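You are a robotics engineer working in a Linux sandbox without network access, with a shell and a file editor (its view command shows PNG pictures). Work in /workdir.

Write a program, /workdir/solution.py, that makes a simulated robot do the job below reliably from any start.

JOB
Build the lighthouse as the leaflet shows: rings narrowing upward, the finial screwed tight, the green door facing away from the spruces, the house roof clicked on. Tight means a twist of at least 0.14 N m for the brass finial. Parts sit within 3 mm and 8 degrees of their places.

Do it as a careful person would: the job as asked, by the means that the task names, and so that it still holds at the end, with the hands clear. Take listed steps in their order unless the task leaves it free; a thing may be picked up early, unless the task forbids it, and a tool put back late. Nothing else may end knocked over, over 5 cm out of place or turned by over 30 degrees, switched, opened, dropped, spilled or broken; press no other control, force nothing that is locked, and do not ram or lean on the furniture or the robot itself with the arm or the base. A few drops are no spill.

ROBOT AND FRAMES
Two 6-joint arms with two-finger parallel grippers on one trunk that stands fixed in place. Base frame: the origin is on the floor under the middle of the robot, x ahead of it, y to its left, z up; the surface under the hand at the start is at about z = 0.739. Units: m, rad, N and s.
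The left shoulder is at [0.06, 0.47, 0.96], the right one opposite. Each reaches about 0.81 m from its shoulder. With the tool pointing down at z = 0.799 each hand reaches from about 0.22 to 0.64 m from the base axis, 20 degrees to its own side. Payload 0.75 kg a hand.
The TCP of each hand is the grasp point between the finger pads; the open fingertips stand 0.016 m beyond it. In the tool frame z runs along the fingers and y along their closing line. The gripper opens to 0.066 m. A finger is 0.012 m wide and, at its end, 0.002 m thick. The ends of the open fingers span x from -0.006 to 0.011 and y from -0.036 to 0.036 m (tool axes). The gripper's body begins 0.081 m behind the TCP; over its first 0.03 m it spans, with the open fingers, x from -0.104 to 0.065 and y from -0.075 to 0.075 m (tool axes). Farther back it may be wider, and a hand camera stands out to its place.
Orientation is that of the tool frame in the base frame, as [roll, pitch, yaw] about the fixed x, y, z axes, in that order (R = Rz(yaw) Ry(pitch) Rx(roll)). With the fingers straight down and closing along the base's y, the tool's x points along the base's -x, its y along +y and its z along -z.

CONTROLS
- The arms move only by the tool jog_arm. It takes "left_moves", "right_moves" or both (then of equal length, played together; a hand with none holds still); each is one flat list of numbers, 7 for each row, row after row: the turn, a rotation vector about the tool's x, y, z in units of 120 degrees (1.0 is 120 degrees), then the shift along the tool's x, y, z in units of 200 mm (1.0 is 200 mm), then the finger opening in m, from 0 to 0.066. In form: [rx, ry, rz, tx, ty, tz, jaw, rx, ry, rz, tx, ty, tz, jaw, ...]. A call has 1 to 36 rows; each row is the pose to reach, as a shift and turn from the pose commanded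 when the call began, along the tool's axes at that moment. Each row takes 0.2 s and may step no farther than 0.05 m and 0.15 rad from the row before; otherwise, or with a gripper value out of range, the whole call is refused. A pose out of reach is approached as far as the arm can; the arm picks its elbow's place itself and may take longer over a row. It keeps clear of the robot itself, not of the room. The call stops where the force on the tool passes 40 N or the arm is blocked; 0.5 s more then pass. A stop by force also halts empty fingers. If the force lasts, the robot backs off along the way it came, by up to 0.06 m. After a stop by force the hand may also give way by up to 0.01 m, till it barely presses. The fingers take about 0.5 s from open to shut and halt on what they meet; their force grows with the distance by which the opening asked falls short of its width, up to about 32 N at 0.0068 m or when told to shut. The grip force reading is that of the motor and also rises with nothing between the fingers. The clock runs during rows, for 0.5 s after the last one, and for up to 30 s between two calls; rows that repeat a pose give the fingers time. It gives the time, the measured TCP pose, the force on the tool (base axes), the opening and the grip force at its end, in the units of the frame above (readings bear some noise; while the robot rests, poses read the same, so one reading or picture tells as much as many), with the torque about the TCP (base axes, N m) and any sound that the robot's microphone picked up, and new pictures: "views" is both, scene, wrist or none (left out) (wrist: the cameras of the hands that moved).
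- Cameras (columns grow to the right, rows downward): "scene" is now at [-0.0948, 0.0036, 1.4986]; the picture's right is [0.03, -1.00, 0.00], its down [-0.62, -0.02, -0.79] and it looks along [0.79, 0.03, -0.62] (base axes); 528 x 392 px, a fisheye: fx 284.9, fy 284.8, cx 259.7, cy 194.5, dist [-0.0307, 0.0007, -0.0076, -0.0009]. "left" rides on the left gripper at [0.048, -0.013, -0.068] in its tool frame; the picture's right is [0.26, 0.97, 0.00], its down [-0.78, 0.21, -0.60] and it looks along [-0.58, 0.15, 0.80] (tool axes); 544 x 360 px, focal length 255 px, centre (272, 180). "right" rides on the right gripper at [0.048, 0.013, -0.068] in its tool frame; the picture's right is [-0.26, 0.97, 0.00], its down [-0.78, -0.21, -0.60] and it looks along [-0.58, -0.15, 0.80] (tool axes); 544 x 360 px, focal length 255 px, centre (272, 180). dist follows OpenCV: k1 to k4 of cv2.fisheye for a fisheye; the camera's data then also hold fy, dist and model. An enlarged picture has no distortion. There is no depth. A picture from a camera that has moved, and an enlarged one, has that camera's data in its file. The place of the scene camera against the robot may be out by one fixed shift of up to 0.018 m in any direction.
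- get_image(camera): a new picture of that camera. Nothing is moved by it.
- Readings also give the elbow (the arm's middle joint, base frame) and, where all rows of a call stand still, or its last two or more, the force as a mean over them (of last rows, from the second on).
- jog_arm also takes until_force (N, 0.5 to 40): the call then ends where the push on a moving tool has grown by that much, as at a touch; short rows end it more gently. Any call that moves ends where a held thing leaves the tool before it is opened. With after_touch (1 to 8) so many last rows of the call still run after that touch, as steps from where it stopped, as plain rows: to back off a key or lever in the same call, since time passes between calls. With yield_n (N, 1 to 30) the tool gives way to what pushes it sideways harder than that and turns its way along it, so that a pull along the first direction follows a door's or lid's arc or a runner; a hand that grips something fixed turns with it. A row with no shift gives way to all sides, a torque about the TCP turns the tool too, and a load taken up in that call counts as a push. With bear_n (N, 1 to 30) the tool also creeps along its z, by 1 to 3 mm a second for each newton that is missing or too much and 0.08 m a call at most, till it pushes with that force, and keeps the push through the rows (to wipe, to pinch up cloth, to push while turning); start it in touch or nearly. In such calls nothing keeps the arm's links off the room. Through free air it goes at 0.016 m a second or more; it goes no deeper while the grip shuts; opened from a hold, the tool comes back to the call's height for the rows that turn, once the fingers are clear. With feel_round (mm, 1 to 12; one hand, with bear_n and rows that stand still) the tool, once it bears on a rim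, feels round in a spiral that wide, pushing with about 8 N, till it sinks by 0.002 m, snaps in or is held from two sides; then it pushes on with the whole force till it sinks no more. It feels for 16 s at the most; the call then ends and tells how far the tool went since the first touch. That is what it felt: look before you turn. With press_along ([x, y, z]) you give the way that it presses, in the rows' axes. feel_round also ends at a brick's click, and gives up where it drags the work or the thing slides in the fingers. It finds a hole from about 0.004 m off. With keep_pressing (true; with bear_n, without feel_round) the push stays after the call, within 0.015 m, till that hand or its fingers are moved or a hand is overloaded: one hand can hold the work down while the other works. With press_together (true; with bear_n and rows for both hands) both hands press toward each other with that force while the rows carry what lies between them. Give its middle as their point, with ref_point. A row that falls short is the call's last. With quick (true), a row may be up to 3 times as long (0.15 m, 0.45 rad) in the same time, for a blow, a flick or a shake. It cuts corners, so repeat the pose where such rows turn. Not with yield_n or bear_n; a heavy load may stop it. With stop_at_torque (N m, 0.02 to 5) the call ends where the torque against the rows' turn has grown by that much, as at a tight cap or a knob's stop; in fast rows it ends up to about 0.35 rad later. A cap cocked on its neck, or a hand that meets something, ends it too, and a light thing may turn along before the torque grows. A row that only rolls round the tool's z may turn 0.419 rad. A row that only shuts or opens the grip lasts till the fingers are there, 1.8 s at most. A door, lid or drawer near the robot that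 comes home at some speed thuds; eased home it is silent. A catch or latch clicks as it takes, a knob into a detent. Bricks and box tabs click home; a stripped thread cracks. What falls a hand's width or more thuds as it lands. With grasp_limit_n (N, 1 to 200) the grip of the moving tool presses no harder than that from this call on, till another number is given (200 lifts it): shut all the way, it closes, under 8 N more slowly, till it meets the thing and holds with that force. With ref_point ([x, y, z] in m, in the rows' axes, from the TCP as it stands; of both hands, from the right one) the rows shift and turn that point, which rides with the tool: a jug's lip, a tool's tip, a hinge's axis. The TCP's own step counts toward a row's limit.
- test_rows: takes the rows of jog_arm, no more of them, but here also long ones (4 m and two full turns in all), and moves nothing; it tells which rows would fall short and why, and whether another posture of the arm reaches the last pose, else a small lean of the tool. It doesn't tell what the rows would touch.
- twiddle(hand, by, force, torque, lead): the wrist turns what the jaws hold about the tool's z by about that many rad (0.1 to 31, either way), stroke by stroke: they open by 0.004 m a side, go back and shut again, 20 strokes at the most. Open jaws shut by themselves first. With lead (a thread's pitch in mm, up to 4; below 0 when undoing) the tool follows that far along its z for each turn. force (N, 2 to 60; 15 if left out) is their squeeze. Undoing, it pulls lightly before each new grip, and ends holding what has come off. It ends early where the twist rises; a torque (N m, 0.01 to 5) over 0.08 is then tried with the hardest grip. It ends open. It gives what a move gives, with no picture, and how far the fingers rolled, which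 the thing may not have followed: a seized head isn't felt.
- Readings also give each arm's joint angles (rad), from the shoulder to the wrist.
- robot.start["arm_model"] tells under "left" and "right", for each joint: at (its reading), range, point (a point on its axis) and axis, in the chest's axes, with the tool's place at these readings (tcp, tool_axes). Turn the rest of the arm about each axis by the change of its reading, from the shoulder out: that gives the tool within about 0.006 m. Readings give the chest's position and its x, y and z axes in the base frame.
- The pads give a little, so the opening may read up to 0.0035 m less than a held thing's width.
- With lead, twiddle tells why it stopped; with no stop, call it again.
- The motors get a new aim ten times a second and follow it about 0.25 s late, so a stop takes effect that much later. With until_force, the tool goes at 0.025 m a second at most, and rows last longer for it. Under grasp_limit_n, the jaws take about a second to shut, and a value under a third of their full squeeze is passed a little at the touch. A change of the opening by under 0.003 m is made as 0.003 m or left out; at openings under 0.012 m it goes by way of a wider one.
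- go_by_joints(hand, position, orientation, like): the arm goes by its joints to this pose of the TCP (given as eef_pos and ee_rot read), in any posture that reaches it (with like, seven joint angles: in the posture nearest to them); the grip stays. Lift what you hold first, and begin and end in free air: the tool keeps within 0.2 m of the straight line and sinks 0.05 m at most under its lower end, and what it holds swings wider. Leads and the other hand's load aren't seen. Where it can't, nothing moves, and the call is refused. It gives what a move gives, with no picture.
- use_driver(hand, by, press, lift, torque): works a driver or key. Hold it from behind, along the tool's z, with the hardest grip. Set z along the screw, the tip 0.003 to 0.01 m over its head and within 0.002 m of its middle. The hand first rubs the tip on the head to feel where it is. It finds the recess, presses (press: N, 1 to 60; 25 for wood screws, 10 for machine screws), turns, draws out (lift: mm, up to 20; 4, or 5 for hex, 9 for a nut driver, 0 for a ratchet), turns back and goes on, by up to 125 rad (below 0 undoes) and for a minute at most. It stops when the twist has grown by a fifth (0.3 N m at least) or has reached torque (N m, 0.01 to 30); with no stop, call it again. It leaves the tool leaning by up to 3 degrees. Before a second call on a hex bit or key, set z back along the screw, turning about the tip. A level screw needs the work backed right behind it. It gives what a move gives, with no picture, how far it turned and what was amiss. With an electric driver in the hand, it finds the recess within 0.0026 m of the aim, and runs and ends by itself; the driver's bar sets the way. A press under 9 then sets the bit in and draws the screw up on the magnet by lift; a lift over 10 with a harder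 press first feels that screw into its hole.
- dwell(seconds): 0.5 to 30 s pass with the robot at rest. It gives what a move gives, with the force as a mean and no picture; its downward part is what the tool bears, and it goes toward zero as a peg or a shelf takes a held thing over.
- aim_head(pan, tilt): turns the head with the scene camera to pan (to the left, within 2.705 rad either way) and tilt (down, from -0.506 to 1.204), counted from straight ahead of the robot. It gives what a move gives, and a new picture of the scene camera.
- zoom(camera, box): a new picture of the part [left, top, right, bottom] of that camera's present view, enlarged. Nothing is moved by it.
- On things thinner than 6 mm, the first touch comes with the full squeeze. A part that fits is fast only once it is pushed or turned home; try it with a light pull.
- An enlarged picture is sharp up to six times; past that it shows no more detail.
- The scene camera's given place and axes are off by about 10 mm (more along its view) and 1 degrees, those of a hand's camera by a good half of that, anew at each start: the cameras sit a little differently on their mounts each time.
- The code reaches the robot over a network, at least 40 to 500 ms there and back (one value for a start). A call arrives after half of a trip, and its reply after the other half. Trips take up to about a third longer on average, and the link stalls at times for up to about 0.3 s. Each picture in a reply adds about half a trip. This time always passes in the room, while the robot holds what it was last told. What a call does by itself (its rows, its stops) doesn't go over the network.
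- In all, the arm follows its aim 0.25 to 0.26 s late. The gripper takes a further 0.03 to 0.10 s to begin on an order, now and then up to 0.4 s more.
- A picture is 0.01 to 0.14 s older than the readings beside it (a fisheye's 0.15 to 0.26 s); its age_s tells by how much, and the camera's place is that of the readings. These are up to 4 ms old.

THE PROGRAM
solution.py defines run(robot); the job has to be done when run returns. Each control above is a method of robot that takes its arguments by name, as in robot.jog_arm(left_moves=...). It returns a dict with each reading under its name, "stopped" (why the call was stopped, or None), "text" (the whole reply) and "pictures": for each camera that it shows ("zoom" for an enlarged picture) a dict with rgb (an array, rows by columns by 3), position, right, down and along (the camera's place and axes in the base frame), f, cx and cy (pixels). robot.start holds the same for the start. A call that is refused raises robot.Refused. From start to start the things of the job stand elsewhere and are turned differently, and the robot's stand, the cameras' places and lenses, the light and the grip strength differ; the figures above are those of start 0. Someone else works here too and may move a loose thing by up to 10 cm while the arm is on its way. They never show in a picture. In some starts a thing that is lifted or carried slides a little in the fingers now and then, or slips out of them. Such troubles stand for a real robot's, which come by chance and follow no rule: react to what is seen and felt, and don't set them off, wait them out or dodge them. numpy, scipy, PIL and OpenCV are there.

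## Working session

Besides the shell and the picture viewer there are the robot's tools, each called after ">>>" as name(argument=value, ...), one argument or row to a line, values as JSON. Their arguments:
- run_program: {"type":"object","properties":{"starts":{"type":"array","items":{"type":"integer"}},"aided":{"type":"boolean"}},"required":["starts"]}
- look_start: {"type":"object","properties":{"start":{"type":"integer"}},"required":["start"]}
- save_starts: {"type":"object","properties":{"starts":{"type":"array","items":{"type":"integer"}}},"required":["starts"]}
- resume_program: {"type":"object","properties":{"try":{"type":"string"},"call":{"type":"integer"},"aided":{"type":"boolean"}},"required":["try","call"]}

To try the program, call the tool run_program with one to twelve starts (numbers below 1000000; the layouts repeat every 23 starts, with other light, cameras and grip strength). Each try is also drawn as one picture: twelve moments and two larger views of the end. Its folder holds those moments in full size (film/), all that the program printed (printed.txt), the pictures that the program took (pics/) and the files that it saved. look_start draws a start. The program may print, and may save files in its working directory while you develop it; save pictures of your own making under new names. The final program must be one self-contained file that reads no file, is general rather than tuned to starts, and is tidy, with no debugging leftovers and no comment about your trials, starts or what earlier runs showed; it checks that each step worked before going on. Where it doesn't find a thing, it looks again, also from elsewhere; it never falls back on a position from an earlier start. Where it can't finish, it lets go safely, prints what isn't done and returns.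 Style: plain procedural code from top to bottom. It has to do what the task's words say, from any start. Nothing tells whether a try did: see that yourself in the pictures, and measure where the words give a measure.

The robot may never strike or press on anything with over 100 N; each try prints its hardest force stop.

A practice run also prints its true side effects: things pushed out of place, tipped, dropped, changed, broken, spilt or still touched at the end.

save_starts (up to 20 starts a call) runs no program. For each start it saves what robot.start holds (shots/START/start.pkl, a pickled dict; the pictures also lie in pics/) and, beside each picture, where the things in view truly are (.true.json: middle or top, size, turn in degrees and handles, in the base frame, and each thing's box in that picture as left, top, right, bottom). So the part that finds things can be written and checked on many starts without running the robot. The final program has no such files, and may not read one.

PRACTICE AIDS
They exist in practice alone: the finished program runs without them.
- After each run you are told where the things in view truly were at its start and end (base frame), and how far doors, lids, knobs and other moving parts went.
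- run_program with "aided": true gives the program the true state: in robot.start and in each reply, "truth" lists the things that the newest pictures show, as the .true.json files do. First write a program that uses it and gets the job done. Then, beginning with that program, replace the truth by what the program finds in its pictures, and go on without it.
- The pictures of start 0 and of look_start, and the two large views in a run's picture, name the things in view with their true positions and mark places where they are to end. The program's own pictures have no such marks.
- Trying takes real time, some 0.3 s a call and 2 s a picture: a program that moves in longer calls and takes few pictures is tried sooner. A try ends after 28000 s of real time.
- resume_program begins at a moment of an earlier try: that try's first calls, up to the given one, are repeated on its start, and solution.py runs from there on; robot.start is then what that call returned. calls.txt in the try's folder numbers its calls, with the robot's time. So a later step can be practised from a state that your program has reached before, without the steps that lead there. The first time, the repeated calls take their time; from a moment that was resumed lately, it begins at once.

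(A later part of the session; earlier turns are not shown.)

```bash
cd /workdir && cat src/60_plan.py src/70_handle.py
```

```text
# ---------------------------------------------------------------- choosing grasps

HOVER = 0.018


def grasps_of(grips, size):
    """Poses of the tool in a part's frame, the width that each holds, and a cost for holding less firmly."""
    poses, widths, costs = [], [], []
    for (axis, width, height, reluctance), side, pitch, (depth, higher) in itertools.product(
            grips, (1, -1), np.arange(-150, 180, 7.5), ((5, 0), (11, 0), (11, 2.5), (11, 5), (11, 8), (13, 0))):
        up = X if axis[2] else Z
        R = np.column_stack([np.cross(side * axis, -up), side * axis, -up]) @ about(1, pitch * DEG)
        poses.append(pose(R, (height * size * Z + higher * up - R @ [3.3, 0, depth]) * MM))
        widths.append(width * size * MM)
        costs.append(reluctance + 0.12 * higher + 0.004 * depth ** 2 + 0.5 * (pitch / 90) ** 2 + 0.06 * max(0, width * size - 48))
    return np.array(poses), np.array(widths), np.array(costs)


def goal_of(w, part):
    """A part's place: on the ledge, or on the house as this really stands."""
    if part.base and part.base.done and not part.on_rod:
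        T = part.base.T
        return pose(shortest_turn(T[:3, 2], Z) @ T[:3, :3], apply(T, part.seat - part.base.seat))
    return scaled(w.ledge, 1 / w.size) @ pose(p=part.seat)


def entry(w, part):
    """How far above its place a part comes clear of its socket or the rod."""
    return ROD_TOP * MM * w.size - part.seat[2] if part.on_rod else part.socket


def is_threaded(w, part, T):
    """Whether a part at T may be on the rod or in its socket."""
    off = (T - goal_of(w, part))[:3, 3]
    return norm(off[:2]) < part.radius and off[2] < entry(w, part)


def way_in(T, rise):
    """Tool poses at a grasp T, backed off from it along the fingers, and raised over it."""
    backed = [shifted(T, -back * T[..., :3, 2]) for back in (0, 0.012, 0.028, 0.05)]
    return np.stack(backed + [shifted(T, share * rise * Z) for share in (0.2, 0.45, 0.7, 1)], -3)


def station(w, part, T, rise=0.04, toll=0.0, seat=None):
    """A pose of a part, with a first estimate of what each hand, grasp and turn of it costs there."""
    tools = T @ part.turns @ part.grasps[:, None]
    corners = np.array([(x, y, z) for x, half, z in ((-112, 25, -97), (65, 4, -62), (0, 75, -72)) for y in (-half, half)]) * MM
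    clear = (tools[..., 2, :3] @ corners.T).min(-1) + tools[..., 2, 3] > w.table + 5 * MM
    costs = np.full((2, *clear.shape), np.inf)
    for cost, hand in zip(costs, HANDS):
        q = joints_for(hand, way_in(tools[clear], rise)[:, [0, 3, 5, 7]])
        spare = leeway(q).min(1)
        strain = 6 * np.maximum(0.4 - spare, 0) ** 2 + 0.08 * (q[:, 0, 3] ** 2 + 0.3 * q[:, 0, 5] ** 2)
        cost[clear] = np.where(spare > 0, toll + strain + 0.5 * (1 + tools[clear][:, 2, 2]), np.inf)
    return SimpleNamespace(T=T, rise=rise, seat=seat, costs=costs.reshape(-1, len(part.turns)), checked=set())


def leg_of(part, stop, choice):
    """The hand, the grasp's number and the tool's pose for the cheapest turn of a choice."""
    hand, k = divmod(choice, len(part.grasps))
    return HANDS[hand], k, stop.T @ part.turns[stop.costs[choice].argmin()] @ part.grasps[k]


def check(w, room, part, stop, choice):
    """Adds to the costs of a choice at a station for coming close to things; tells whether it was checked before."""
    known = True
    while (choice, (spin := stop.costs[choice].argmin())) not in stop.checked and np.isfinite(stop.costs[choice, spin]):
        hand, k, T = leg_of(part, stop, choice)
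        q = joints_for(hand, way_in(T, stop.rise))
        free = clearance(w, room, hand, q[:1], part.openings[k], enough=0.008)[0]
        if free > 0.5 * MM:
            free = clearance(w, room, hand, q, part.openings[k], enough=0.008).min()
        stop.costs[choice, spin] += 1.5 * MM / free - 0.15 if free > 0.5 * MM and leeway(q).min() > 0 else np.inf
        stop.checked.add((choice, spin))
        known = False
    return known


def cheapest_chain(w, room, part, start, rests, goals):
    """The cheapest series of legs (choice, from, to) that brings a part from start to a goal by way of up to two rests."""
    stops = [start, *rests, *goals]
    table = np.array([stop.costs.min(1) for stop in stops])
    while True:
        reached, trail, best = np.where(np.arange(len(stops)) == 0, 0, np.inf), [], (np.inf,)
        for legs in range(1, 4 if rests else 2):
            taking = reached[:, None] + table
            putting = taking.min(0) + np.tile(part.costs, 2) + table
            reached = putting.min(1)
            trail.append((taking.argmin(0), putting.argmin(1)))
            end = len(stops) - len(goals) + reached[-len(goals):].argmin()
            best = min(best, (reached[end], legs, end))
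            reached[-len(goals):] = np.inf
        if np.isinf(best[0]):
            return np.inf, []
        chain, end = [], best[2]
        for sources, choices in trail[:best[1]][::-1]:
            chain.insert(0, (choices[end], sources[choices[end]], end))
            end = chain[0][1]
        ends = [(choice, k) for choice, *pair in chain for k in pair]
        if all([check(w, room, part, stops[k], choice) for choice, k in ends]):
            return best[0], [(choice, stops[a], stops[b]) for choice, a, b in chain]
        for choice, k in ends:
            table[k, choice] = stops[k].costs[choice].min()


def free_spots(w, part):
    """Points on the table and near the edges of the mats where a part can be set down with room round it."""
    grid = np.stack(np.meshgrid(np.arange(0.29, 0.6, 0.01), np.arange(-0.5, 0.5, 0.01), w.table), -1).reshape(-1, 3)
    things = [apply(other.T, other.shell) for other in w.parts if other is not part and other.T is not None]
    room = cKDTree(np.concatenate([w.leaflet, *things])[:, :2]).query(grid[:, :2])[0]
    for k, (T, rim, top) in enumerate(slabs(w)):
        beyond = outside(rim, apply(inv(T), grid))
        on_mat = (beyond < -0.6 * part.radius - 0.012) & (k > 0)
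        room = np.where(on_mat, room, np.minimum(room, beyond))
        grid[on_mat, 2] += top * w.size
    crowding = 4 * np.maximum(part.radius + 0.045 - room, 0) + (room < part.radius + 0.012)
    wishes = [(0.33, 0), (0.36, 0.25), (0.36, -0.25), *(apply(T, -0.1 * X)[:2] for T in w.mats)]
    return grid[np.unique([np.argmin(norm(grid[:, :2] - wish, axis=1) + crowding) for wish in wishes])]


def rests_for(w, part):
    """Stations at which a part can be set down and taken anew; a peg may stand in another's hole meanwhile."""
    rests = [station(w, part, goal_of(w, other), toll=2, seat=other) for other in w.parts
             if other is not part and not other.done and other.seat[2] == part.seat[2] and part.round and not part.on_rod]
    for spot, face in itertools.product(free_spots(w, part), part.faces):
        rolls = part.round and abs(face[2]) < 0.9
        for heading in np.arange(0, 360, 30 if rolls or not part.round else 360) * DEG:
            R = about(2, heading) @ shortest_turn(face, -Z)
            T = pose(R, spot - R @ part.middle + Z * ((part.shell - part.middle) @ face).max())
            rests.append(station(w, part, T, toll=1 + 0.5 * rolls))
    return rests


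def goals_for(w, part):
    """Stations at a part's place; a part on the rod may be let go above it if the hand has no room."""
    return [station(w, part, shifted(goal_of(w, part), up * Z), entry(w, part) + HOVER - up, 50 * up, part)
            for up in (0, 0.01, 0.025, 0.045, 0.07, 0.1) if up == 0 or up < part.socket - 0.01]


def plan(w, part):
    """The cost and the legs of the best way to bring a part to its place; from near there, it is first lifted clear."""
    rise = max(0.04, is_threaded(w, part, part.T) * (entry(w, part) + HOVER - (part.T - goal_of(w, part))[2, 3]))
    room, start, goals = obstacles(w, part), station(w, part, part.T, rise), goals_for(w, part)
    cost, chain = cheapest_chain(w, room, part, start, [], goals)
    if cost > 6:
        cost, chain = cheapest_chain(w, room, part, start, rests_for(w, part), goals)
    return cost, chain


def hardest_first(w, group):
    """Parts whose order is free, sorted by what each would cost if it came last."""
    costs = []
    for part in group:
        later = SimpleNamespace(**vars(w))
        later.parts = [SimpleNamespace(**{**vars(other), 'T': goal_of(w, other), 'done': True})
                       if other is not part and k < len(group) else other for k, other in enumerate(w.parts)]
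        cost = 0 if part.T is None else plan(later, part)[0]
        costs.append(min(cost, 50) + 10 * norm(goal_of(w, part)[:3, 3] - SHOULDER['right']))
    return [group[k] for k in np.argsort(costs)[::-1]]


# ---------------------------------------------------------------- taking parts and putting them down


def locate(w, part):
    """Looks for a part that is not where it was, from the head and then from the hands."""
    watch_ledge(w)
    pic = scene_picture(w)
    review(w, pic)
    find_parts(w, pic, part)
    for arm in w.arms.values():
        for x, y in ((0.62, 0.08), (0.68, 0.25), (0.65, 0.45), (0.4, 0.45), (0.4, 0.15)):
            if part.T is None:
                options = view_poses(w, obstacles(w), arm, np.array([x, y * SIDE[arm.hand], w.table]), 0.27, 0.03)
                for q in sorted(options, key=lambda q: (links(arm.hand, q)[0] @ arm.mount)[2, 2])[:1]:
                    travel(w, arm, q)
                    find_parts(w, hand_picture(w, arm), part)
        park(w, arm)
    if part.T is None:
        raise Mishap('it is nowhere to be seen')


def inspect(w, arm, part):
    """Corrects the pose of a part by a picture from the hand; if that fails again where the head clearly sees it, the head is trusted."""
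    found = refine(w, part, [*part.seen, hand_picture(w, arm)], part.T)
    if found.support > 0.5:
        part.T = found.T
    elif not was_missed(part, part.T):
        part.missed.append(part.T)
        part.T = None
        raise Mishap('it is not where it was')


def opening(w, room, hand, T, least):
    """How far to open the fingers with the tool at T: wider than the least, as far as there is room."""
    q = joints_for(hand, way_in(T, 0)[:4])
    gaps = np.minimum(least + np.array([16, 12, 8, 4, 0]) * MM, WIDE)
    return max(gaps, key=lambda gap: min(clearance(w, room, hand, q, gap).min(), (gap - least) / 2 + 4 * MM))


def take(w, part):
    """Picks a part up in the way that suits its next station; returns the arm and that station."""
    for looks in range(3):
        chain = plan(w, part)[1]
        if not chain:
            part.missed.append(part.T)
            part.T = None
            raise Mishap('no grasp leads to its place')
        choice, start, stop = chain[0]
        hand, k, T = leg_of(part, start, choice)
        arm, before = w.arms[hand], joints_for(hand, shifted(T, -0.05 * T[:3, 2]))
        looked = looks == 2 or looks and np.abs(before - arm.q).max() < 0.3
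        park(w, w.arms[HANDS[hand == 'left']])
        arm.jaw = opening(w, obstacles(w, part), hand, T, part.openings[k]) if looked else WIDE
        travel(w, arm, before)
        if looked:
            break
        inspect(w, arm, part)
    reach_in(w, arm, T)
    part.T, part.seen, arm.release = None, [], part.openings[k]
    grip(w, arm, 0.0)
    if abs(arm.gap + 1.5 * MM - part.widths[k]) > 5 * MM:
        raise Mishap('the grasp missed')
    hold(arm, part, inv(part.grasps[k]))
    onward(w, arm, [0.015 * Z], 0.003)
    onward(w, arm, [(start.rise - 0.015) * Z], 0.008)
    return arm, stop


def reach_in(w, arm, T):
    """Moves the open fingers, ever more slowly, along their length to T."""
    for back, step in ((0.025, 0.008), (0.012, 0.005), (0.005, 0.003), (0, 0.003), (0, 0.003), (0, 0.003)):
        if norm((arm.tcp - T)[:3, 3]) > 2 * MM:
            move(w, arm, shifted(T, -back * T[:3, 2]), step)


def hold(arm, part, H):
    arm.held, arm.load = H, np.pad(apply(H, part.shell[::8]), ((0, 0), (0, 1)))


def let_go(w, arm, least):
    """Opens the fingers and draws them back."""
    relax(w, arm)
    arm.held, arm.load = None, NO_LOAD
    grip(w, arm, opening(w, obstacles(w), arm.hand, arm.tcp, least))
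    move(w, arm, shifted(arm.tcp, -0.05 * arm.tcp[:3, 2]), 0.005)


def look_in_hand(w, arm, part, pic):
    """Corrects how the hand holds a part, which may have slid or swung between the fingers."""
    def tried(H):
        sight = dict(pic=pic, mesh=part.mesh, others=others, place=lambda x: C @ pose(turn(x[3:]), x[:3]) @ H)
        x = fit([sight], [3 * MM, MM, 3 * MM, 0.03, 0.1, 0.03], (20, 12, 8, 5, 3))[0]
        return SimpleNamespace(score=sight['support'], H=arm.mount @ sight['place'](x), sights=[sight])

    C, others = inv(arm.mount), screens(w, pic, part, arm.tcp @ arm.held)
    found = tried(arm.held)
    if found.score < 0.7:
        swung = best_of(tried(arm.mount @ slide(pic, part.mesh, C @ pose(about(1, swing)) @ arm.held, 8 * MM, 8 * MM, others, 8)[1])
                        for swing in np.linspace(-0.75, 0.75, 7))
        found = swung if swung.score > found.score + 0.08 else found
    if found.score > 0.3:
        R = shortest_turn(arm.held[:3, 2], found.H[:3, 2]) @ arm.held[:3, :3] if part.round else found.H[:3, :3]
        hold(arm, part, pose(R, found.H[:3, 3]))
    return found


def look_at_seat(w, arm, part, pic, seat):
    """The small shift and turn by which the place of seat seems to differ, to this hand in this posture, from where it is known to be."""
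    def seeming(x):
        return nudged(pose(p=arm.tcp[:3, 3]), x) @ pose(p=-arm.tcp[:3, 3])

    C = inv(pic['camera'])
    marks = [(MAST, w.ledge)] * seat.on_rod + [(base.mesh, base.T) for base in [seat.base] if base and base.done]
    things = [(part.mesh, arm.tcp @ arm.held), *((other.mesh, other.T) for other in w.parts if other.done)]
    sights = [dict(pic=pic, mesh=mesh, others=[*pic['screens'], *((other, C @ U) for other, U in things if other is not mesh)],
                   place=lambda x, T=T, k=k: C @ seeming(x) @ level_nudge(T, x[3 + 3 * k:] * (k > 0)))
              for k, (mesh, T) in enumerate([*marks, (LEDGE, w.ledge)])]
    x = fit(sights, [1.5 * MM] * 3 + [0.008] * 3 + [0.7 * MM, 0.7 * MM, 0.005] * len(marks), (14, 8, 5, 3))[0]
    if np.concatenate([[1] * 10, *(s['hit'] for s in sights)]).mean() < 0.3:
        raise Mishap('the ledge is not where it was')
    return SimpleNamespace(change=seeming(x), sights=sights)


def find_stop(w, arm, part, stop):
    """The station, as planned if it can be, and the turn there that suit the way in which the part is really held."""
    def stations():
        if stop:
            yield station(w, held, stop.T, stop.rise, seat=stop.seat)
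            yield from goals_for(w, held)
        yield from sorted(rests_for(w, held), key=lambda rest: rest.costs[choice].min() + 9 * bool(rest.seat))

    held = SimpleNamespace(**{**vars(part), 'grasps': inv(arm.held)[None], 'openings': [arm.release]})
    room, choice = obstacles(w), HANDS.index(arm.hand)
    for option in stations():
        check(w, room, held, option, choice)
        if np.isfinite(option.costs[choice].min()):
            return option, part.turns[option.costs[choice].argmin()]
    raise Mishap('it cannot be put down as it is held')


def give_of(arm):
    """How far (m) the tool gives way to each newton from below."""
    return jacobian(arm.hand, arm.q)[:, 2] ** 2 @ GIVE


def lower(w, arm, floor, push, stride=2.0):
    """Lowers the tool, by about stride newtons at a time, until it is at the level floor or pushes that hard."""
    for _ in range(20):
        held_back = arm.tcp[2, 3] - links(arm.hand, arm.aim)[0][2, 3] - 1.5 * MM
        if arm.tcp[2, 3] < floor or max(arm.force[2] - arm.friction, 0.6 * held_back / give_of(arm)) > push or w.clicked:
            break
        onward(w, arm, [-np.clip(stride * give_of(arm), 1.5 * MM, 2 * stride * MM) * Z])
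    return arm.tcp[2, 3] < floor


def approach(w, arm, T, heights):
    """Comes down to just above T with all joints running one way, and notes the force that friction alone shows."""
    for height in heights:
        move(w, arm, shifted(T, height * MM * Z), 0.003)
    arm.friction = min(arm.force[2], 1.5 + 3 * MM / give_of(arm))


def enter(w, arm, T, tries):
    """Seeks the socket whose rim the held part would touch with the tool at T; tells whether the part has sunk in.

    Each try comes down a little farther in or out and, if it meets the rim, sweeps from side to side.
    """
    outward, sideways = about(2, arm.q[0]).T[:2] * MM
    for k, offset in enumerate(tries):
        approach(w, arm, shifted(T, offset * outward), (6, 2.5) if k else (12, 6, 2.5))
        if lower(w, arm, T[2, 3] - 3 * MM, 1.5):
            return True
        onward(w, arm, np.outer([4.5, -9, 7, -2.5], sideways), 1.5 * MM)
        if lower(w, arm, T[2, 3] - 3 * MM, 3):
            return True
        move(w, arm, shifted(T, 0.012 * Z))
    return False


def feel_stud(w, arm, T):
    """T, just over the level at which the finial, held a little to one side, meets the top of the stud."""
    approach(w, arm, shifted(T, 4.5 * MM * about(2, arm.q[0])[:, 1]), (12, 8, 5))
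    lower(w, arm, T[2, 3] - 5 * MM, 2)
    T = shifted(T, (arm.tcp[2, 3] - T[2, 3] + 0.8 * MM) * Z)
    move(w, arm, shifted(T, 0.015 * Z))
    return T


def put(w, arm, part, stop):
    """Brings the held part to a station, or to any rest, and sets it down or into its socket."""
    w.clicked = False
    stop, spin = find_stop(w, arm, part, stop)
    travel(w, arm, withdrawn(arm.hand, joints_for(arm.hand, shifted(stop.T @ spin @ inv(arm.held), stop.rise * Z)), 0.04, 0.03))
    for tries in ((0, 0.8, -0.8), (0, 1.5, -1.5, 0.5), (-0.5, 2.3, -2.3, 1, -1, 3.2, -3.2), (0, 1, -1)):
        pic = hand_picture(w, arm)
        look_in_hand(w, arm, part, pic)
        if stop.seat:
            look_at_seat(w, arm, part, pic, stop.seat)
        stop, spin = find_stop(w, arm, part, stop)
        travel(w, arm, joints_for(arm.hand, shifted(stop.T @ spin @ inv(arm.held), stop.rise * Z)))
        if insert(w, arm, part, stop, spin, tries) if stop.seat else set_down(w, arm, stop.T @ spin @ inv(arm.held)):
            break
        onward(w, arm, [(stop.T[2, 3] + stop.rise - (arm.tcp @ arm.held)[2, 3]) * Z], 0.004)
    else:
        raise Mishap('it does not go in')
    let_go(w, arm, arm.release)
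    part.T = (goal_of(w, stop.seat) if stop.seat else stop.T) @ spin
    return stop


def set_down(w, arm, T):
    approach(w, arm, T, (12, 4))
    lower(w, arm, T[2, 3] - MM, 1.5)
    return True


def insert(w, arm, part, stop, spin, tries):
    """Puts the held part into its socket or on the rod; tells whether it is in."""
    pic = hand_picture(w, arm)
    look_in_hand(w, arm, part, pic)
    goal = look_at_seat(w, arm, part, pic, stop.seat).change @ goal_of(w, stop.seat) @ spin
    home, rim = (goal @ pose(p=height * Z) @ inv(arm.held) for height in (0, part.socket))
    if part.name == 'finial':
        return enter(w, arm, feel_stud(w, arm, rim), tries)
    if not enter(w, arm, rim, tries):
        return False
    if part.on_rod:
        if not lower(w, arm, rim[2, 3] - 8 * MM, 5):
            return False
        grip(w, arm, 0.0, 8)
        way = goal[:3, 2] * ((home + stop.T - goal_of(w, part) - links(arm.hand, arm.aim)[0])[2, 3] + 2 * MM)
        onward(w, arm, [way], 0.006)
        return True
    if part.name == 'roof':
        lower(w, arm, home[2, 3] - 7 * MM, 29, 4)
        part.fast = w.clicked
        return part.fast
    lower(w, arm, home[2, 3] - 4 * MM, 5, 4)
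    look_in_hand(w, arm, part, hand_picture(w, arm))
    return sits(part, arm.tcp @ arm.held, goal, 7 * MM, 12 * DEG)


def sits(part, T, goal, within=3 * MM, askew=None):
    """Whether a part at T is at goal."""
    off = inv(goal) @ T
    angle = angle_between(off[:3, 2], Z) if part.round else min(norm(turn_vector(off @ spin)) for spin in part.turns)
    return norm(apply(off, part.middle) - part.middle) < within and angle < (askew or (4 if len(part.turns) == 1 else 7) * DEG)


def confirm(w, arm, part):
    """Checks with two cameras that a part sits in its place."""
    close = hand_picture(w, arm)
    park(w, arm)
    watch_ledge(w)
    pics = [close, scene_picture(w, apply(part.T, part.middle))]
    found = best_of(fit_part(w, part, pics, T, 0.06, 5 * MM, aside=0.2 * MM + 0.003 * part.seat[2]) for T in (lookalikes(part, part.T) if not part.round else [part.T]))
    part.done = part.fast and max(s['support'] for s in found.sights) > 0.55 and sits(part, found.T, goal_of(w, part))
    part.T = found.T if part.done else None
    return found
```

```bash
cd /workdir && cat src/75_screw.py src/80_tow.py src/89_world.py exp/head.py exp/fin1.py exp/nofin.py ed.py
```

```text
# ---------------------------------------------------------------- screwing the finial tight

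TIGHT = 0.2  # N m, as the wrist reads it


def stroke_for(w, part):
    """The arm, the tool's first pose and the angle of the best stroke round the finial's place: long, with the fingers leaning little."""
    room, best = obstacles(w, part), (0,)
    for arm, lean in itertools.product(w.arms.values(), np.arange(0, 61, 7.5) * DEG):
        T = tool(goal_of(w, part)[:3, 3] + 6 * MM * Z, np.arange(0, 360, 15) * DEG, lean) @ pose(p=np.array([-8 * np.sin(lean), 0, -13]) * MM)
        q = joints_for(arm.hand, shifted(T, 0.008 * Z))
        good = (leeway(q) > 0.1) & (clearance(w, room, arm.hand, q, 0.036) > 4 * MM)
        linked = good & np.roll(good, 1) & (np.abs(q - np.roll(q, 1, 0)).max(1) < 0.9)
        steps = np.cumprod([np.roll(linked, k) for k in range(20)], 0).sum(0)
        worth = steps.max() * np.exp(-lean) * (1 + 0.01 * q[0, 2])
        if worth > best[0]:
            best = worth, arm, T[steps.argmax()], steps.max() * 15 * DEG
    if best[0] == 0:
        raise Mishap('no hand can turn it')
    return best[1:]


def swing(w, arm, axis, angle, sink, step, **options):
    """Turns the tool clockwise about the upright line through a point while it sinks."""
    share = np.linspace(0, 1, 25)
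    poses = pose(about(2, -angle * share), axis - np.outer(share ** 0.5, sink * Z)) @ shifted(links(arm.hand, arm.aim)[0], -axis)
    drive(w, arm, joints_for(arm.hand, poses), step, **options)


def straddle(w, arm, part, T):
    """Brings the open fingers round the finial as the hand sees it; T is their pose with the finial in its place."""
    found = fit_part(w, part, [hand_picture(w, arm)], part.T, 1e-4, 4 * MM, (20, 12, 8, 5, 3))
    if found.support < 0.4:
        part.T = None
        raise Mishap('it is not on the stud')
    part.T = found.T
    off = (part.T - goal_of(w, part))[:3, 3]
    T = shifted(T, off - Z * np.clip(off[2], 0, 2 * MM))
    for _ in range(4):
        if norm((arm.tcp - T)[:3, 3]) > 1.3 * MM:
            move(w, arm, T)
    return found


def twist(w, arm, part, angle, squeeze):
    """One stroke, with a grip that slips before the thread is harmed; returns the torque at its end."""
    grip(w, arm, 0.0, squeeze)
    arm.aim = arm.q
    swing(w, arm, part.T[:3, 3], angle, 2 * MM, 0.04)
    torque = -arm.torque @ arm.tcp[:3, 2] / -arm.tcp[2, 2]
    relax(w, arm)
    grip(w, arm, 0.036)
    swing(w, arm, part.T[:3, 3], -angle, 0, 0.045)
    return torque


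def tighten(w, part):
    """Screws the finial down, stroke by stroke; returns the arm."""
    arm, T, angle = stroke_for(w, part)
    park(w, w.arms[HANDS[arm.hand == 'left']])
    arm.jaw = arm.release = 0.036
    travel(w, arm, np.clip(joints_for(arm.hand, shifted(T, 0.008 * Z - 0.025 * T[:3, 2])), LOWEST, HIGHEST))
    for _ in range(int(12 * 2 * np.pi / angle)):
        straddle(w, arm, part, T)
        if twist(w, arm, part, angle, 12) > 0.12:
            break
    finish(w, arm, part, T)
    let_go(w, arm, arm.release)
    return arm


# ---------------------------------------------------------------- drawing the ledge within reach

SWAY = 0.0145  # m2; how a ledge that is pulled by its rod shares its motion between sliding and turning


def towed(w, pull):
    """The poses through which the ledge trails when its rod is pulled along the table."""
    poses = [w.ledge]
    for _ in range(10):
        rod = apply(poses[-1], np.array([*ROD, 0]) * MM)
        yaw = np.cross(rod - poses[-1][:3, 3], pull / 10)[2] / SWAY
        poses.append(pose(about(2, yaw), rod + pull / 10) @ shifted(poses[-1], -rod))
    return poses


def overreach(w, ledge):
    """A cost for the places that lie far from the hand nearest to their part, and for a rod over which no hand can point straight down."""
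    cost = 0
    for part in w.parts:
        if not part.done:
            spans = [norm((apply(ledge, part.seat / w.size) - SHOULDER[hand])[:2]) for hand in HANDS]
            own = min(spans) if part.T is None else spans[int(part.T[1, 3] < 0)]
            cost += np.clip(own - 0.63, 0, 0.08) + 10 * max(min(spans) - (0.525 if part.name == 'finial' else 0.67), 0)
    return cost


def tracks_for(w, fixed, loose):
    """The tracks of the ledge, past fixed and loose things, that are worth their trouble; the best first."""
    stay, tracks = overreach(w, w.ledge) - 0.15, []
    for x, y in itertools.product(np.arange(-0.3, 0.05, 0.015), np.arange(-0.15, 0.16, 0.015)):
        if np.hypot(x, y) < stay:
            track = towed(w, np.array([x, y, 0]))
            cost = overreach(w, track[-1]) + np.hypot(x, y) + 30 * max(0.255 - apply(track[-1], LEDGE['V'])[:, 0].min(), 0)
            for points, weight in ((fixed, 100), (loose, 20)):
                if cost < stay:
                    free = [outside(LEDGE_RIM, apply(inv(T), points)).min() for T in track]
                    cost += weight * max(0, *(np.minimum(free[0] + np.linspace(0, 0.015, len(free)), 0.018) - free))
            tracks += [(cost, track)] * bool(cost < stay)
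    return [track for _, track in sorted(tracks, key=lambda pair: pair[0])]


def tow_for(w):
    """An arm, and its joint angles along the way, to draw the ledge nearer by the foot of the rod or the rings on it."""
    fixed = np.concatenate([np.linspace(*w.leaflet), *(apply(T, shell(PAD['V'], 0.01)) for T in w.mats)])
    loose = np.concatenate([w.leaflet, *(apply(part.T, part.shell[::10]) for part in w.parts if part.T is not None and not rides(w, part))])
    height, heading, lean, roll = np.array(list(itertools.product((43, 64, 85), range(0, 360, 15), (53, 60, 68, 76), (0, 180)))).T
    holds = tool((np.array([*ROD, DECK]) + np.outer(height, Z)) * MM * w.size, heading * DEG, lean * DEG, roll * DEG)
    tracks = tracks_for(w, fixed, loose)
    for track in tracks[::len(tracks) // 20 + 1]:
        room, around, best = obstacles(w), cKDTree(np.concatenate([fixed, loose])), (0,)
        tools = scaled(np.array(track), 1 / w.size) @ holds[:, None]
        for arm in w.arms.values():
            paths = joints_for(arm.hand, np.concatenate([way_in(tools[:, 0], 0)[:, 3:0:-1], tools], 1))
            for path, worth in zip(paths, np.minimum(leeway(paths).min(1), 0.25) / height):
                if worth > best[0]:
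                    free = min(clearance(w, room, arm.hand, path[:4], WIDE).min(), clearance(w, around, arm.hand, path, WIDE).min() - 4 * MM)
                    best = max(best, (worth * np.clip(free / (8 * MM) - 0.3, 0, 1), arm, path), key=lambda option: option[0])
        if best[0] > 0:
            return best[1:]


def fetch_ledge(w):
    """Slides the ledge to where the hands can work on it, unless it is there."""
    for _ in range(4):
        tow = tow_for(w)
        if not tow:
            break
        arm, path = tow
        park(w, w.arms[HANDS[arm.hand == 'left']])
        arm.jaw = arm.release = WIDE
        travel(w, arm, path[0])
        if watch_ledge(w) < 3 * MM:
            reach_in(w, arm, links(arm.hand, path[3])[0])
            grip(w, arm, 0.0)
            if arm.gap > 5 * MM:
                drive(w, arm, path[3:], 0.008)
            let_go(w, arm, WIDE)
        park(w, arm)
        watch_ledge(w)
        review(w, scene_picture(w))


# ---------------------------------------------------------------- the job


def new_world(robot):
    w = SimpleNamespace(robot=robot, arms={hand: new_arm(hand, robot.start) for hand in HANDS}, table=0.739, furniture=None, parts=[],
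                        clicked=False, lens=robot.start['pictures']['scene'])
    note(w, robot.start)
    return w


def recover(w, part):
    """Gently sets down or lets go of what a hand still holds, and takes both arms out of the way."""
    for arm in w.arms.values():
        arm.pace = PACE / 3
        for attempt in range(4):
            try:
                note(w, w.robot.dwell(seconds=0.5))
                if arm.held is not None and arm.gap > 4 * MM and attempt < 2 and not is_threaded(w, part, arm.tcp @ arm.held):
                    put(w, arm, part, None)
                elif arm.jaw == 0:
                    let_go(w, arm, arm.release)
                park(w, arm)
                break
            except (Mishap, w.robot.Refused) as trouble:
                print(f'{arm.hand} arm: {trouble}')
        arm.pace = PACE
    watch_ledge(w)


def mount(w, part):
    """Works at a part until it sits in its place."""
    for _ in range(9):
        try:
            fetch_ledge(w)
            if part.T is None:
                locate(w, part)
                part.done = part.fast and sits(part, part.T, goal_of(w, part))
            if part.name == 'finial' and sits(part, part.T, goal_of(w, part), 0.015, 15 * DEG):
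                confirm(w, tighten(w, part), part)
            elif not part.done:
                arm, stop = take(w, part)
                if put(w, arm, part, stop).seat is part and part.name != 'finial':
                    confirm(w, arm, part)
        except (Mishap, w.robot.Refused) as trouble:
            print(f'{part.name}: {trouble}')
            recover(w, part)
        if part.done:
            break


def build(w):
    for part in w.parts:
        if not part.done and (part.base is None or part.base.done):
            mount(w, part)


def run(robot):
    w = new_world(robot)
    get_bearings(w)
    w.parts[:6] = hardest_first(w, w.parts[:6])
    build(w)


import pickle, time, os, sys, traceback, builtins
cv2.setNumThreads(1)
np.set_printoptions(linewidth=200, suppress=True, precision=1)
CAP = [1500, 4200, 2]; LOG = []; TR = open('trace.txt', 'a', buffering=1) if os.getcwd() != '/workdir' else None; T0 = time.time(); SHORT = []
def tr(*a): builtins.print(len(LOG) - 1, *a, file=TR)
def print(*a): tr('PRINT', *a); SHORT.append(f'{len(LOG) - 1} ' + ' '.join(map(str, a))[:70])
def extra(r):
    return ' | '.join(l for l in r['text'].split('\n') if not l.startswith(('time_s', 'left_', 'right_', 'left joints', 'right joints', 'chest', 'head pan', 'taken', 'stops so')) and 'times; it has' not in l)
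class Logged:
    def __init__(s, robot):
        s.r = robot; s.start = robot.start; s.Refused = robot.Refused; LOG.append(('start', {}, s.slim(robot.start), 0))
    def slim(s, r):
        r = dict(r); r['pictures'] = {c: {k: v for k, v in p.items() if k != 'rgb'} for c, p in r.get('pictures', {}).items()}; return r
    def __getattr__(s, name):
        def f(**kw):
            t = time.time()
            if len(LOG) > CAP[0] or t - T0 > CAP[1] or sum('NOT DONE' in x for x in SHORT) >= CAP[2]: raise SystemError('cap')
            try: r = getattr(s.r, name)(**kw)
            except s.Refused as e: LOG.append((name, kw, dict(text='REFUSED ' + str(e), pictures={}), 0)); tr('REFUSED', name, e); raise
            LOG.append((name, kw, s.slim(r), time.time() - t))
            if extra(r): tr('   ~', name, extra(r)[:300])
            return r
        return f
def light(pic): return {k: (np.uint8(np.clip(v, 0, 255)) if k == 'rgb' else v) for k, v in pic.items() if isinstance(k, str) and k != 'tone'}
def save(w, name):
    seen = [p.seen for p in w.parts]
    for p in w.parts: p.seen = [1] * len(p.seen); p.found = None
    big = [{k: vars(p).pop(k) for k in ('mesh', 'blurred', 'shell', 'grasps', 'widths', 'costs')} for p in w.parts]
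    pickle.dump({k: v for k, v in vars(w).items() if k not in ('robot', 'reply', 'furniture', 'lens')}, open(name, 'wb'))
    for p, s, b in zip(w.parts, seen, big): p.seen = s; vars(p).update(b)
    if not os.path.exists('scene.pkl') and any(seen): pickle.dump((w.lens, light(next(s for s in seen[::-1] if s)[0])), open('scene.pkl', 'wb'))
def restore(robot, folder, call):
    w = SimpleNamespace(**pickle.load(open(f'{folder}/w{call}.pkl', 'rb')), robot=robot); w.furniture = furniture(w)
    w.lens, scene = pickle.load(open(f'{folder}/scene.pkl', 'rb')); scene['rgb'] = np.float32(scene['rgb']); fresh = new_kit(w.size)
    for p in w.parts:
        q = next(q for q in fresh if q.name == p.name and norm(q.seat[:2] - p.seat[:2]) < .005)
        vars(p).update({k: v for k, v in vars(q).items() if k not in ('T', 'seen', 'base', 'done')}); p.seen = [scene] * len(p.seen[:1])
    if robot: note(w, robot.start if 'left_eef_pos' in robot.start else robot.dwell(seconds=0.5))
    return w
IMS = []
def shot(sights, text):
    for pic in {id(s['pic']): s['pic'] for s in sights}.values():
        S = [s for s in sights if s['pic'] is pic]; uv = np.concatenate([s['line']['uv'] for s in S]); size = 240
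        if len(uv): c = (uv.min(0) + uv.max(0)) / 2; half = (uv.max(0) - uv.min(0)).max() / 2 + 20
        else: c = np.array(pic['rgb'].shape[1::-1]) / 2; half = c[0]
        k = size / 2 / half; A = np.array([[k, 0, size / 2 - k * c[0]], [0, k, size / 2 - k * c[1]]])
        im = cv2.warpAffine(pic['rgb'], A, (size, size), flags=cv2.INTER_LINEAR).clip(0, 255).astype(np.uint8)
        for s in S:
            for p, hh in zip(s['line']['uv'], s['hit']):
                q = A @ [*p, 1]; cv2.circle(im, (int(q[0] * 16), int(q[1] * 16)), 9, (0, 255, 255) if hh > 0.5 else (255, 0, 255), -1, cv2.LINE_AA, 4)
        cv2.putText(im, f'{len(LOG) - 1} {text}', (3, 14), 0, 0.42, (255, 255, 0), 1, cv2.LINE_AA); IMS.append((len(LOG) - 1, text, cv2.imencode('.jpg', im)[1]))
def diff(T, U, at=0 * Z): return f'{(apply(T, at) - apply(U, at)) / MM} {turn_vector(T @ inv(U)) / DEG}'
def wrap(name, before=None, after=None):
    f = globals()[name]
    def g(*a, **k):
        b = before(*a, **k) if before else None; r = f(*a, **k)
        if after: after(r, b, *a, **k)
        return r
    globals()[name] = g
def _mount(w, part): tr('=====', part.name, f'{time.time() - T0:.0f}s'); save(w, f'w{len(LOG) - 1}.pkl'); return len(LOG)
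wrap('mount', _mount, lambda r, b, w, part: None if part.done else print('NOT DONE', part.name))
def _plan(r, b, w, part):
    d = ''
    for choice, a, b in r[1]:
        h, k, A = leg_of(part, a, choice); B = leg_of(part, b, choice)[2]; d += f' g{k // 528}.{k % 6}{h[0]}{np.arccos(-A[2, 2]) / DEG * np.sign(A[2, 0]):.0f}>{np.arccos(-B[2, 2]) / DEG * np.sign(B[2, 0]):.0f}' + ('R' if b.seat is None else f'G{(b.T - goal_of(w, part))[2, 3] / MM:.0f}' if b.seat is part else 'H')
    tr('plan', part.name, f'{r[0]:.1f}', d)
wrap('plan', None, _plan)
def _refine(r, b, w, part, pics, T):
    if 'hand' in pics[-1]: tr('inspect', diff(r.T, T, part.middle), f'{r.support:.2f} tilt {np.arccos(min(r.T[2, 2], 1)) / DEG:.0f}'); shot(r.sights[-1:], f'insp {r.support:.2f}')
wrap('refine', None, _refine)
wrap('find_parts', lambda w, *a: [p for p in w.parts if p.T is None], lambda r, b, w, *a: [(tr('found', p.name, None if p.T is None else f'{p.T[:3, 3] / MM} tilt {np.arccos(min(p.T[2, 2], 1)) / DEG:.0f} {p.found.support:.2f}'), p.T is None or shot(p.found.sights, 'found ' + p.name)) for p in b])
wrap('grip', None, lambda r, b, w, arm, jaw, *a: tr('grip', jaw, a, f'gap {arm.gap / MM:.1f}', 'off', (inv(links(arm.hand, arm.aim)[0]) @ arm.tcp)[:3, 3] / MM, 'F', arm.force))
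wrap('look_in_hand', lambda w, arm, *a: arm.held, lambda r, b, w, arm, part, pic: (tr('inhand', diff(arm.held, b, part.middle), f'{r.score:.2f}'), shot(r.sights, f'hand {r.score:.2f}')))
wrap('look_at_seat', None, lambda r, b, w, arm, *a: (tr('seat', diff(r.change, np.eye(4), arm.tcp[:3, 3]), [(len(s['hit']), round(float(s['support']), 2)) for s in r.sights]), shot(r.sights, 'seat')))
REF = [np.eye(4)]
def _enter(w, arm, T, *a): REF[0] = T; tr('enter q', np.round(arm.q, 2).tolist(), f'give {give_of(arm) / MM:.2f}')
wrap('enter', _enter); wrap('set_down', _enter)
wrap('approach', None, lambda r, b, w, arm, T, h: tr('  appr', (arm.tcp - REF[0])[:3, 3] / MM, 'aim', (T - REF[0])[:2, 3] / MM, 'rot', turn_vector(arm.tcp @ inv(T)) / DEG, 'F', arm.force))
wrap('onward', None, lambda r, b, w, arm, s, *a: tr('  on', np.round(np.sum(s, 0)[2] / MM, 1), (arm.tcp - REF[0])[:3, 3] / MM, 'lag', round((arm.tcp - links(arm.hand, arm.aim)[0])[2, 3] / MM, 1), 'F', arm.force))
wrap('sits', None, lambda r, b, part, T, goal, *a: tr('sits', r, diff(T, goal, part.middle)))
wrap('watch_ledge', None, lambda r, b, w: r > .7 * MM and (print if r > 3 * MM else tr)(f'ledge moved {r / MM:.1f}'))
wrap('confirm', None, lambda r, b, w, arm, part: (tr('confirm', part.done, [round(float(s['support']), 2) for s in r.sights]), shot(r.sights, f'conf {part.done}'), part.done or print('unconfirmed', part.name)))
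wrap('calibrate', None, lambda r, b, w, *a: tr('calibrated', np.round(r, 2).tolist(), w.size, w.table, *[a.flaws * 1e3 for a in w.arms.values()]))
def state(w, arm, text): tr(text, (arm.tcp - links(arm.hand, arm.aim)[0])[:3, 3] / MM, 'rot', turn_vector(arm.tcp @ inv(links(arm.hand, arm.aim)[0])) / DEG, 'F', arm.force, 'M', np.round(arm.torque, 2).tolist(), f'roll {-arm.torque @ arm.tcp[:3, 2]:.3f} gap {arm.gap / MM:.1f} grip', w.reply[arm.hand + '_grip_force'])
wrap('swing', None, lambda r, b, w, arm, axis, angle, *a, **k: state(w, arm, f'  swing {angle / DEG:.0f}'))
wrap('let_go', lambda w, arm, *a: state(w, arm, 'let go'))
wrap('straddle', None, lambda r, b, w, arm, part, T: (tr('straddle', (r.T - goal_of(w, part))[:3, 3] / MM, f'{r.support:.2f}', 'in tool', (inv(arm.tcp) @ r.T)[:3, 3] / MM), shot(r.sights, 'straddle')))
wrap('stroke_for', None, lambda r, b, w, part: tr('stroke', r[0].hand, f'lean {np.arccos(-r[1][2, 2]) / DEG:.0f} angle {r[2] / DEG:.0f}', np.round(joints_for(r[0].hand, r[1]), 2).tolist()))
def _tow(r, b, w):
    if r:
        A, B = links(r[0].hand, r[1][[3, -1]])[0]; TOW[:] = [B @ inv(A) @ w.ledge]; tr('tow', r[0].hand, diff(B, A), f'over {overreach(w, w.ledge):.2f}>{overreach(w, TOW[0]):.2f}')
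def _tow0(w):
    if TOW: tr('towed off by', diff(w.ledge, TOW.pop(), np.array([*ROD, 0]) * MM), [round(float(norm((goal_of(w, w.parts[-1])[:3, 3] - SHOULDER[h])[:2])), 3) for h in HANDS])
TOW = []; wrap('tow_for', _tow0, _tow)
wrap('feel_stud', _enter)
wrap('tighten', lambda w, part: (tr('saved'), save(w, f'w{len(LOG) - 1}.pkl')))
def guarded(body):
    def run(robot):
        try: body(Logged(robot))
        except Exception: tr(traceback.format_exc()); SHORT.append(traceback.format_exc()[-500:])
        pickle.dump(LOG, open('log.pkl', 'wb')); pickle.dump(IMS, open('ims.pkl', 'wb')); TR.flush()
        builtins.print(f'{len(LOG)} calls {time.time() - T0:.0f}s;', '; '.join(SHORT)[-900:])
    return run
run = guarded(run)
def finish(w, arm, part, T):
    tr('saved'); save(w, f'w{len(LOG) - 1}.pkl')
    for force in (9, 12, 15, 19, 24, 200):
        straddle(w, arm, part, T); grip(w, arm, 0.0, force); arm.aim = arm.q
        for k in range(4): swing(w, arm, part.T[:3, 3], 10 * DEG, 0, 0.009)
        relax(w, arm); grip(w, arm, 0.036); swing(w, arm, part.T[:3, 3], -40 * DEG, 0, 0.045)
    part.fast = True
def body(robot):
    w = new_world(robot); get_bearings(w); part = w.parts[-1]; fetch_ledge(w); part.base.T = goal_of(w, part.base); part.base.mesh = dict(part.base.mesh, V=part.base.mesh['V'] * .01); mount(w, part)
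CAP[:2] = 420, 1000
run = guarded(body)
def screw_on(w, arm, part, goal):
    w.goal = goal; save(w, f'w{len(LOG) - 1}.pkl'); raise SystemError('finial')
def sub(f,a,b,n=1):
    import glob; f=(glob.glob(f'/workdir/src/{f}*') or [f])[0]
    s=open(f).read(); assert s.count(a)>=1,(f,a); assert n==0 or s.count(a)==n,(f,a,s.count(a)); open(f,'w').write(s.replace(a,b))
def redef(name,new):
    """replace top-level function name by new text"""
    import glob,re
    for f in glob.glob('/workdir/src/*.py'):
        s=open(f).read(); m=re.search(r'^def %s\(.*?(?=^\S|\Z)'%name,s,re.S|re.M)
        if m: open(f,'w').write(s[:m.start()]+(new.strip('\n')+'\n\n\n' if new.strip() else '')+s[m.end():]); return
    raise KeyError(name)
```

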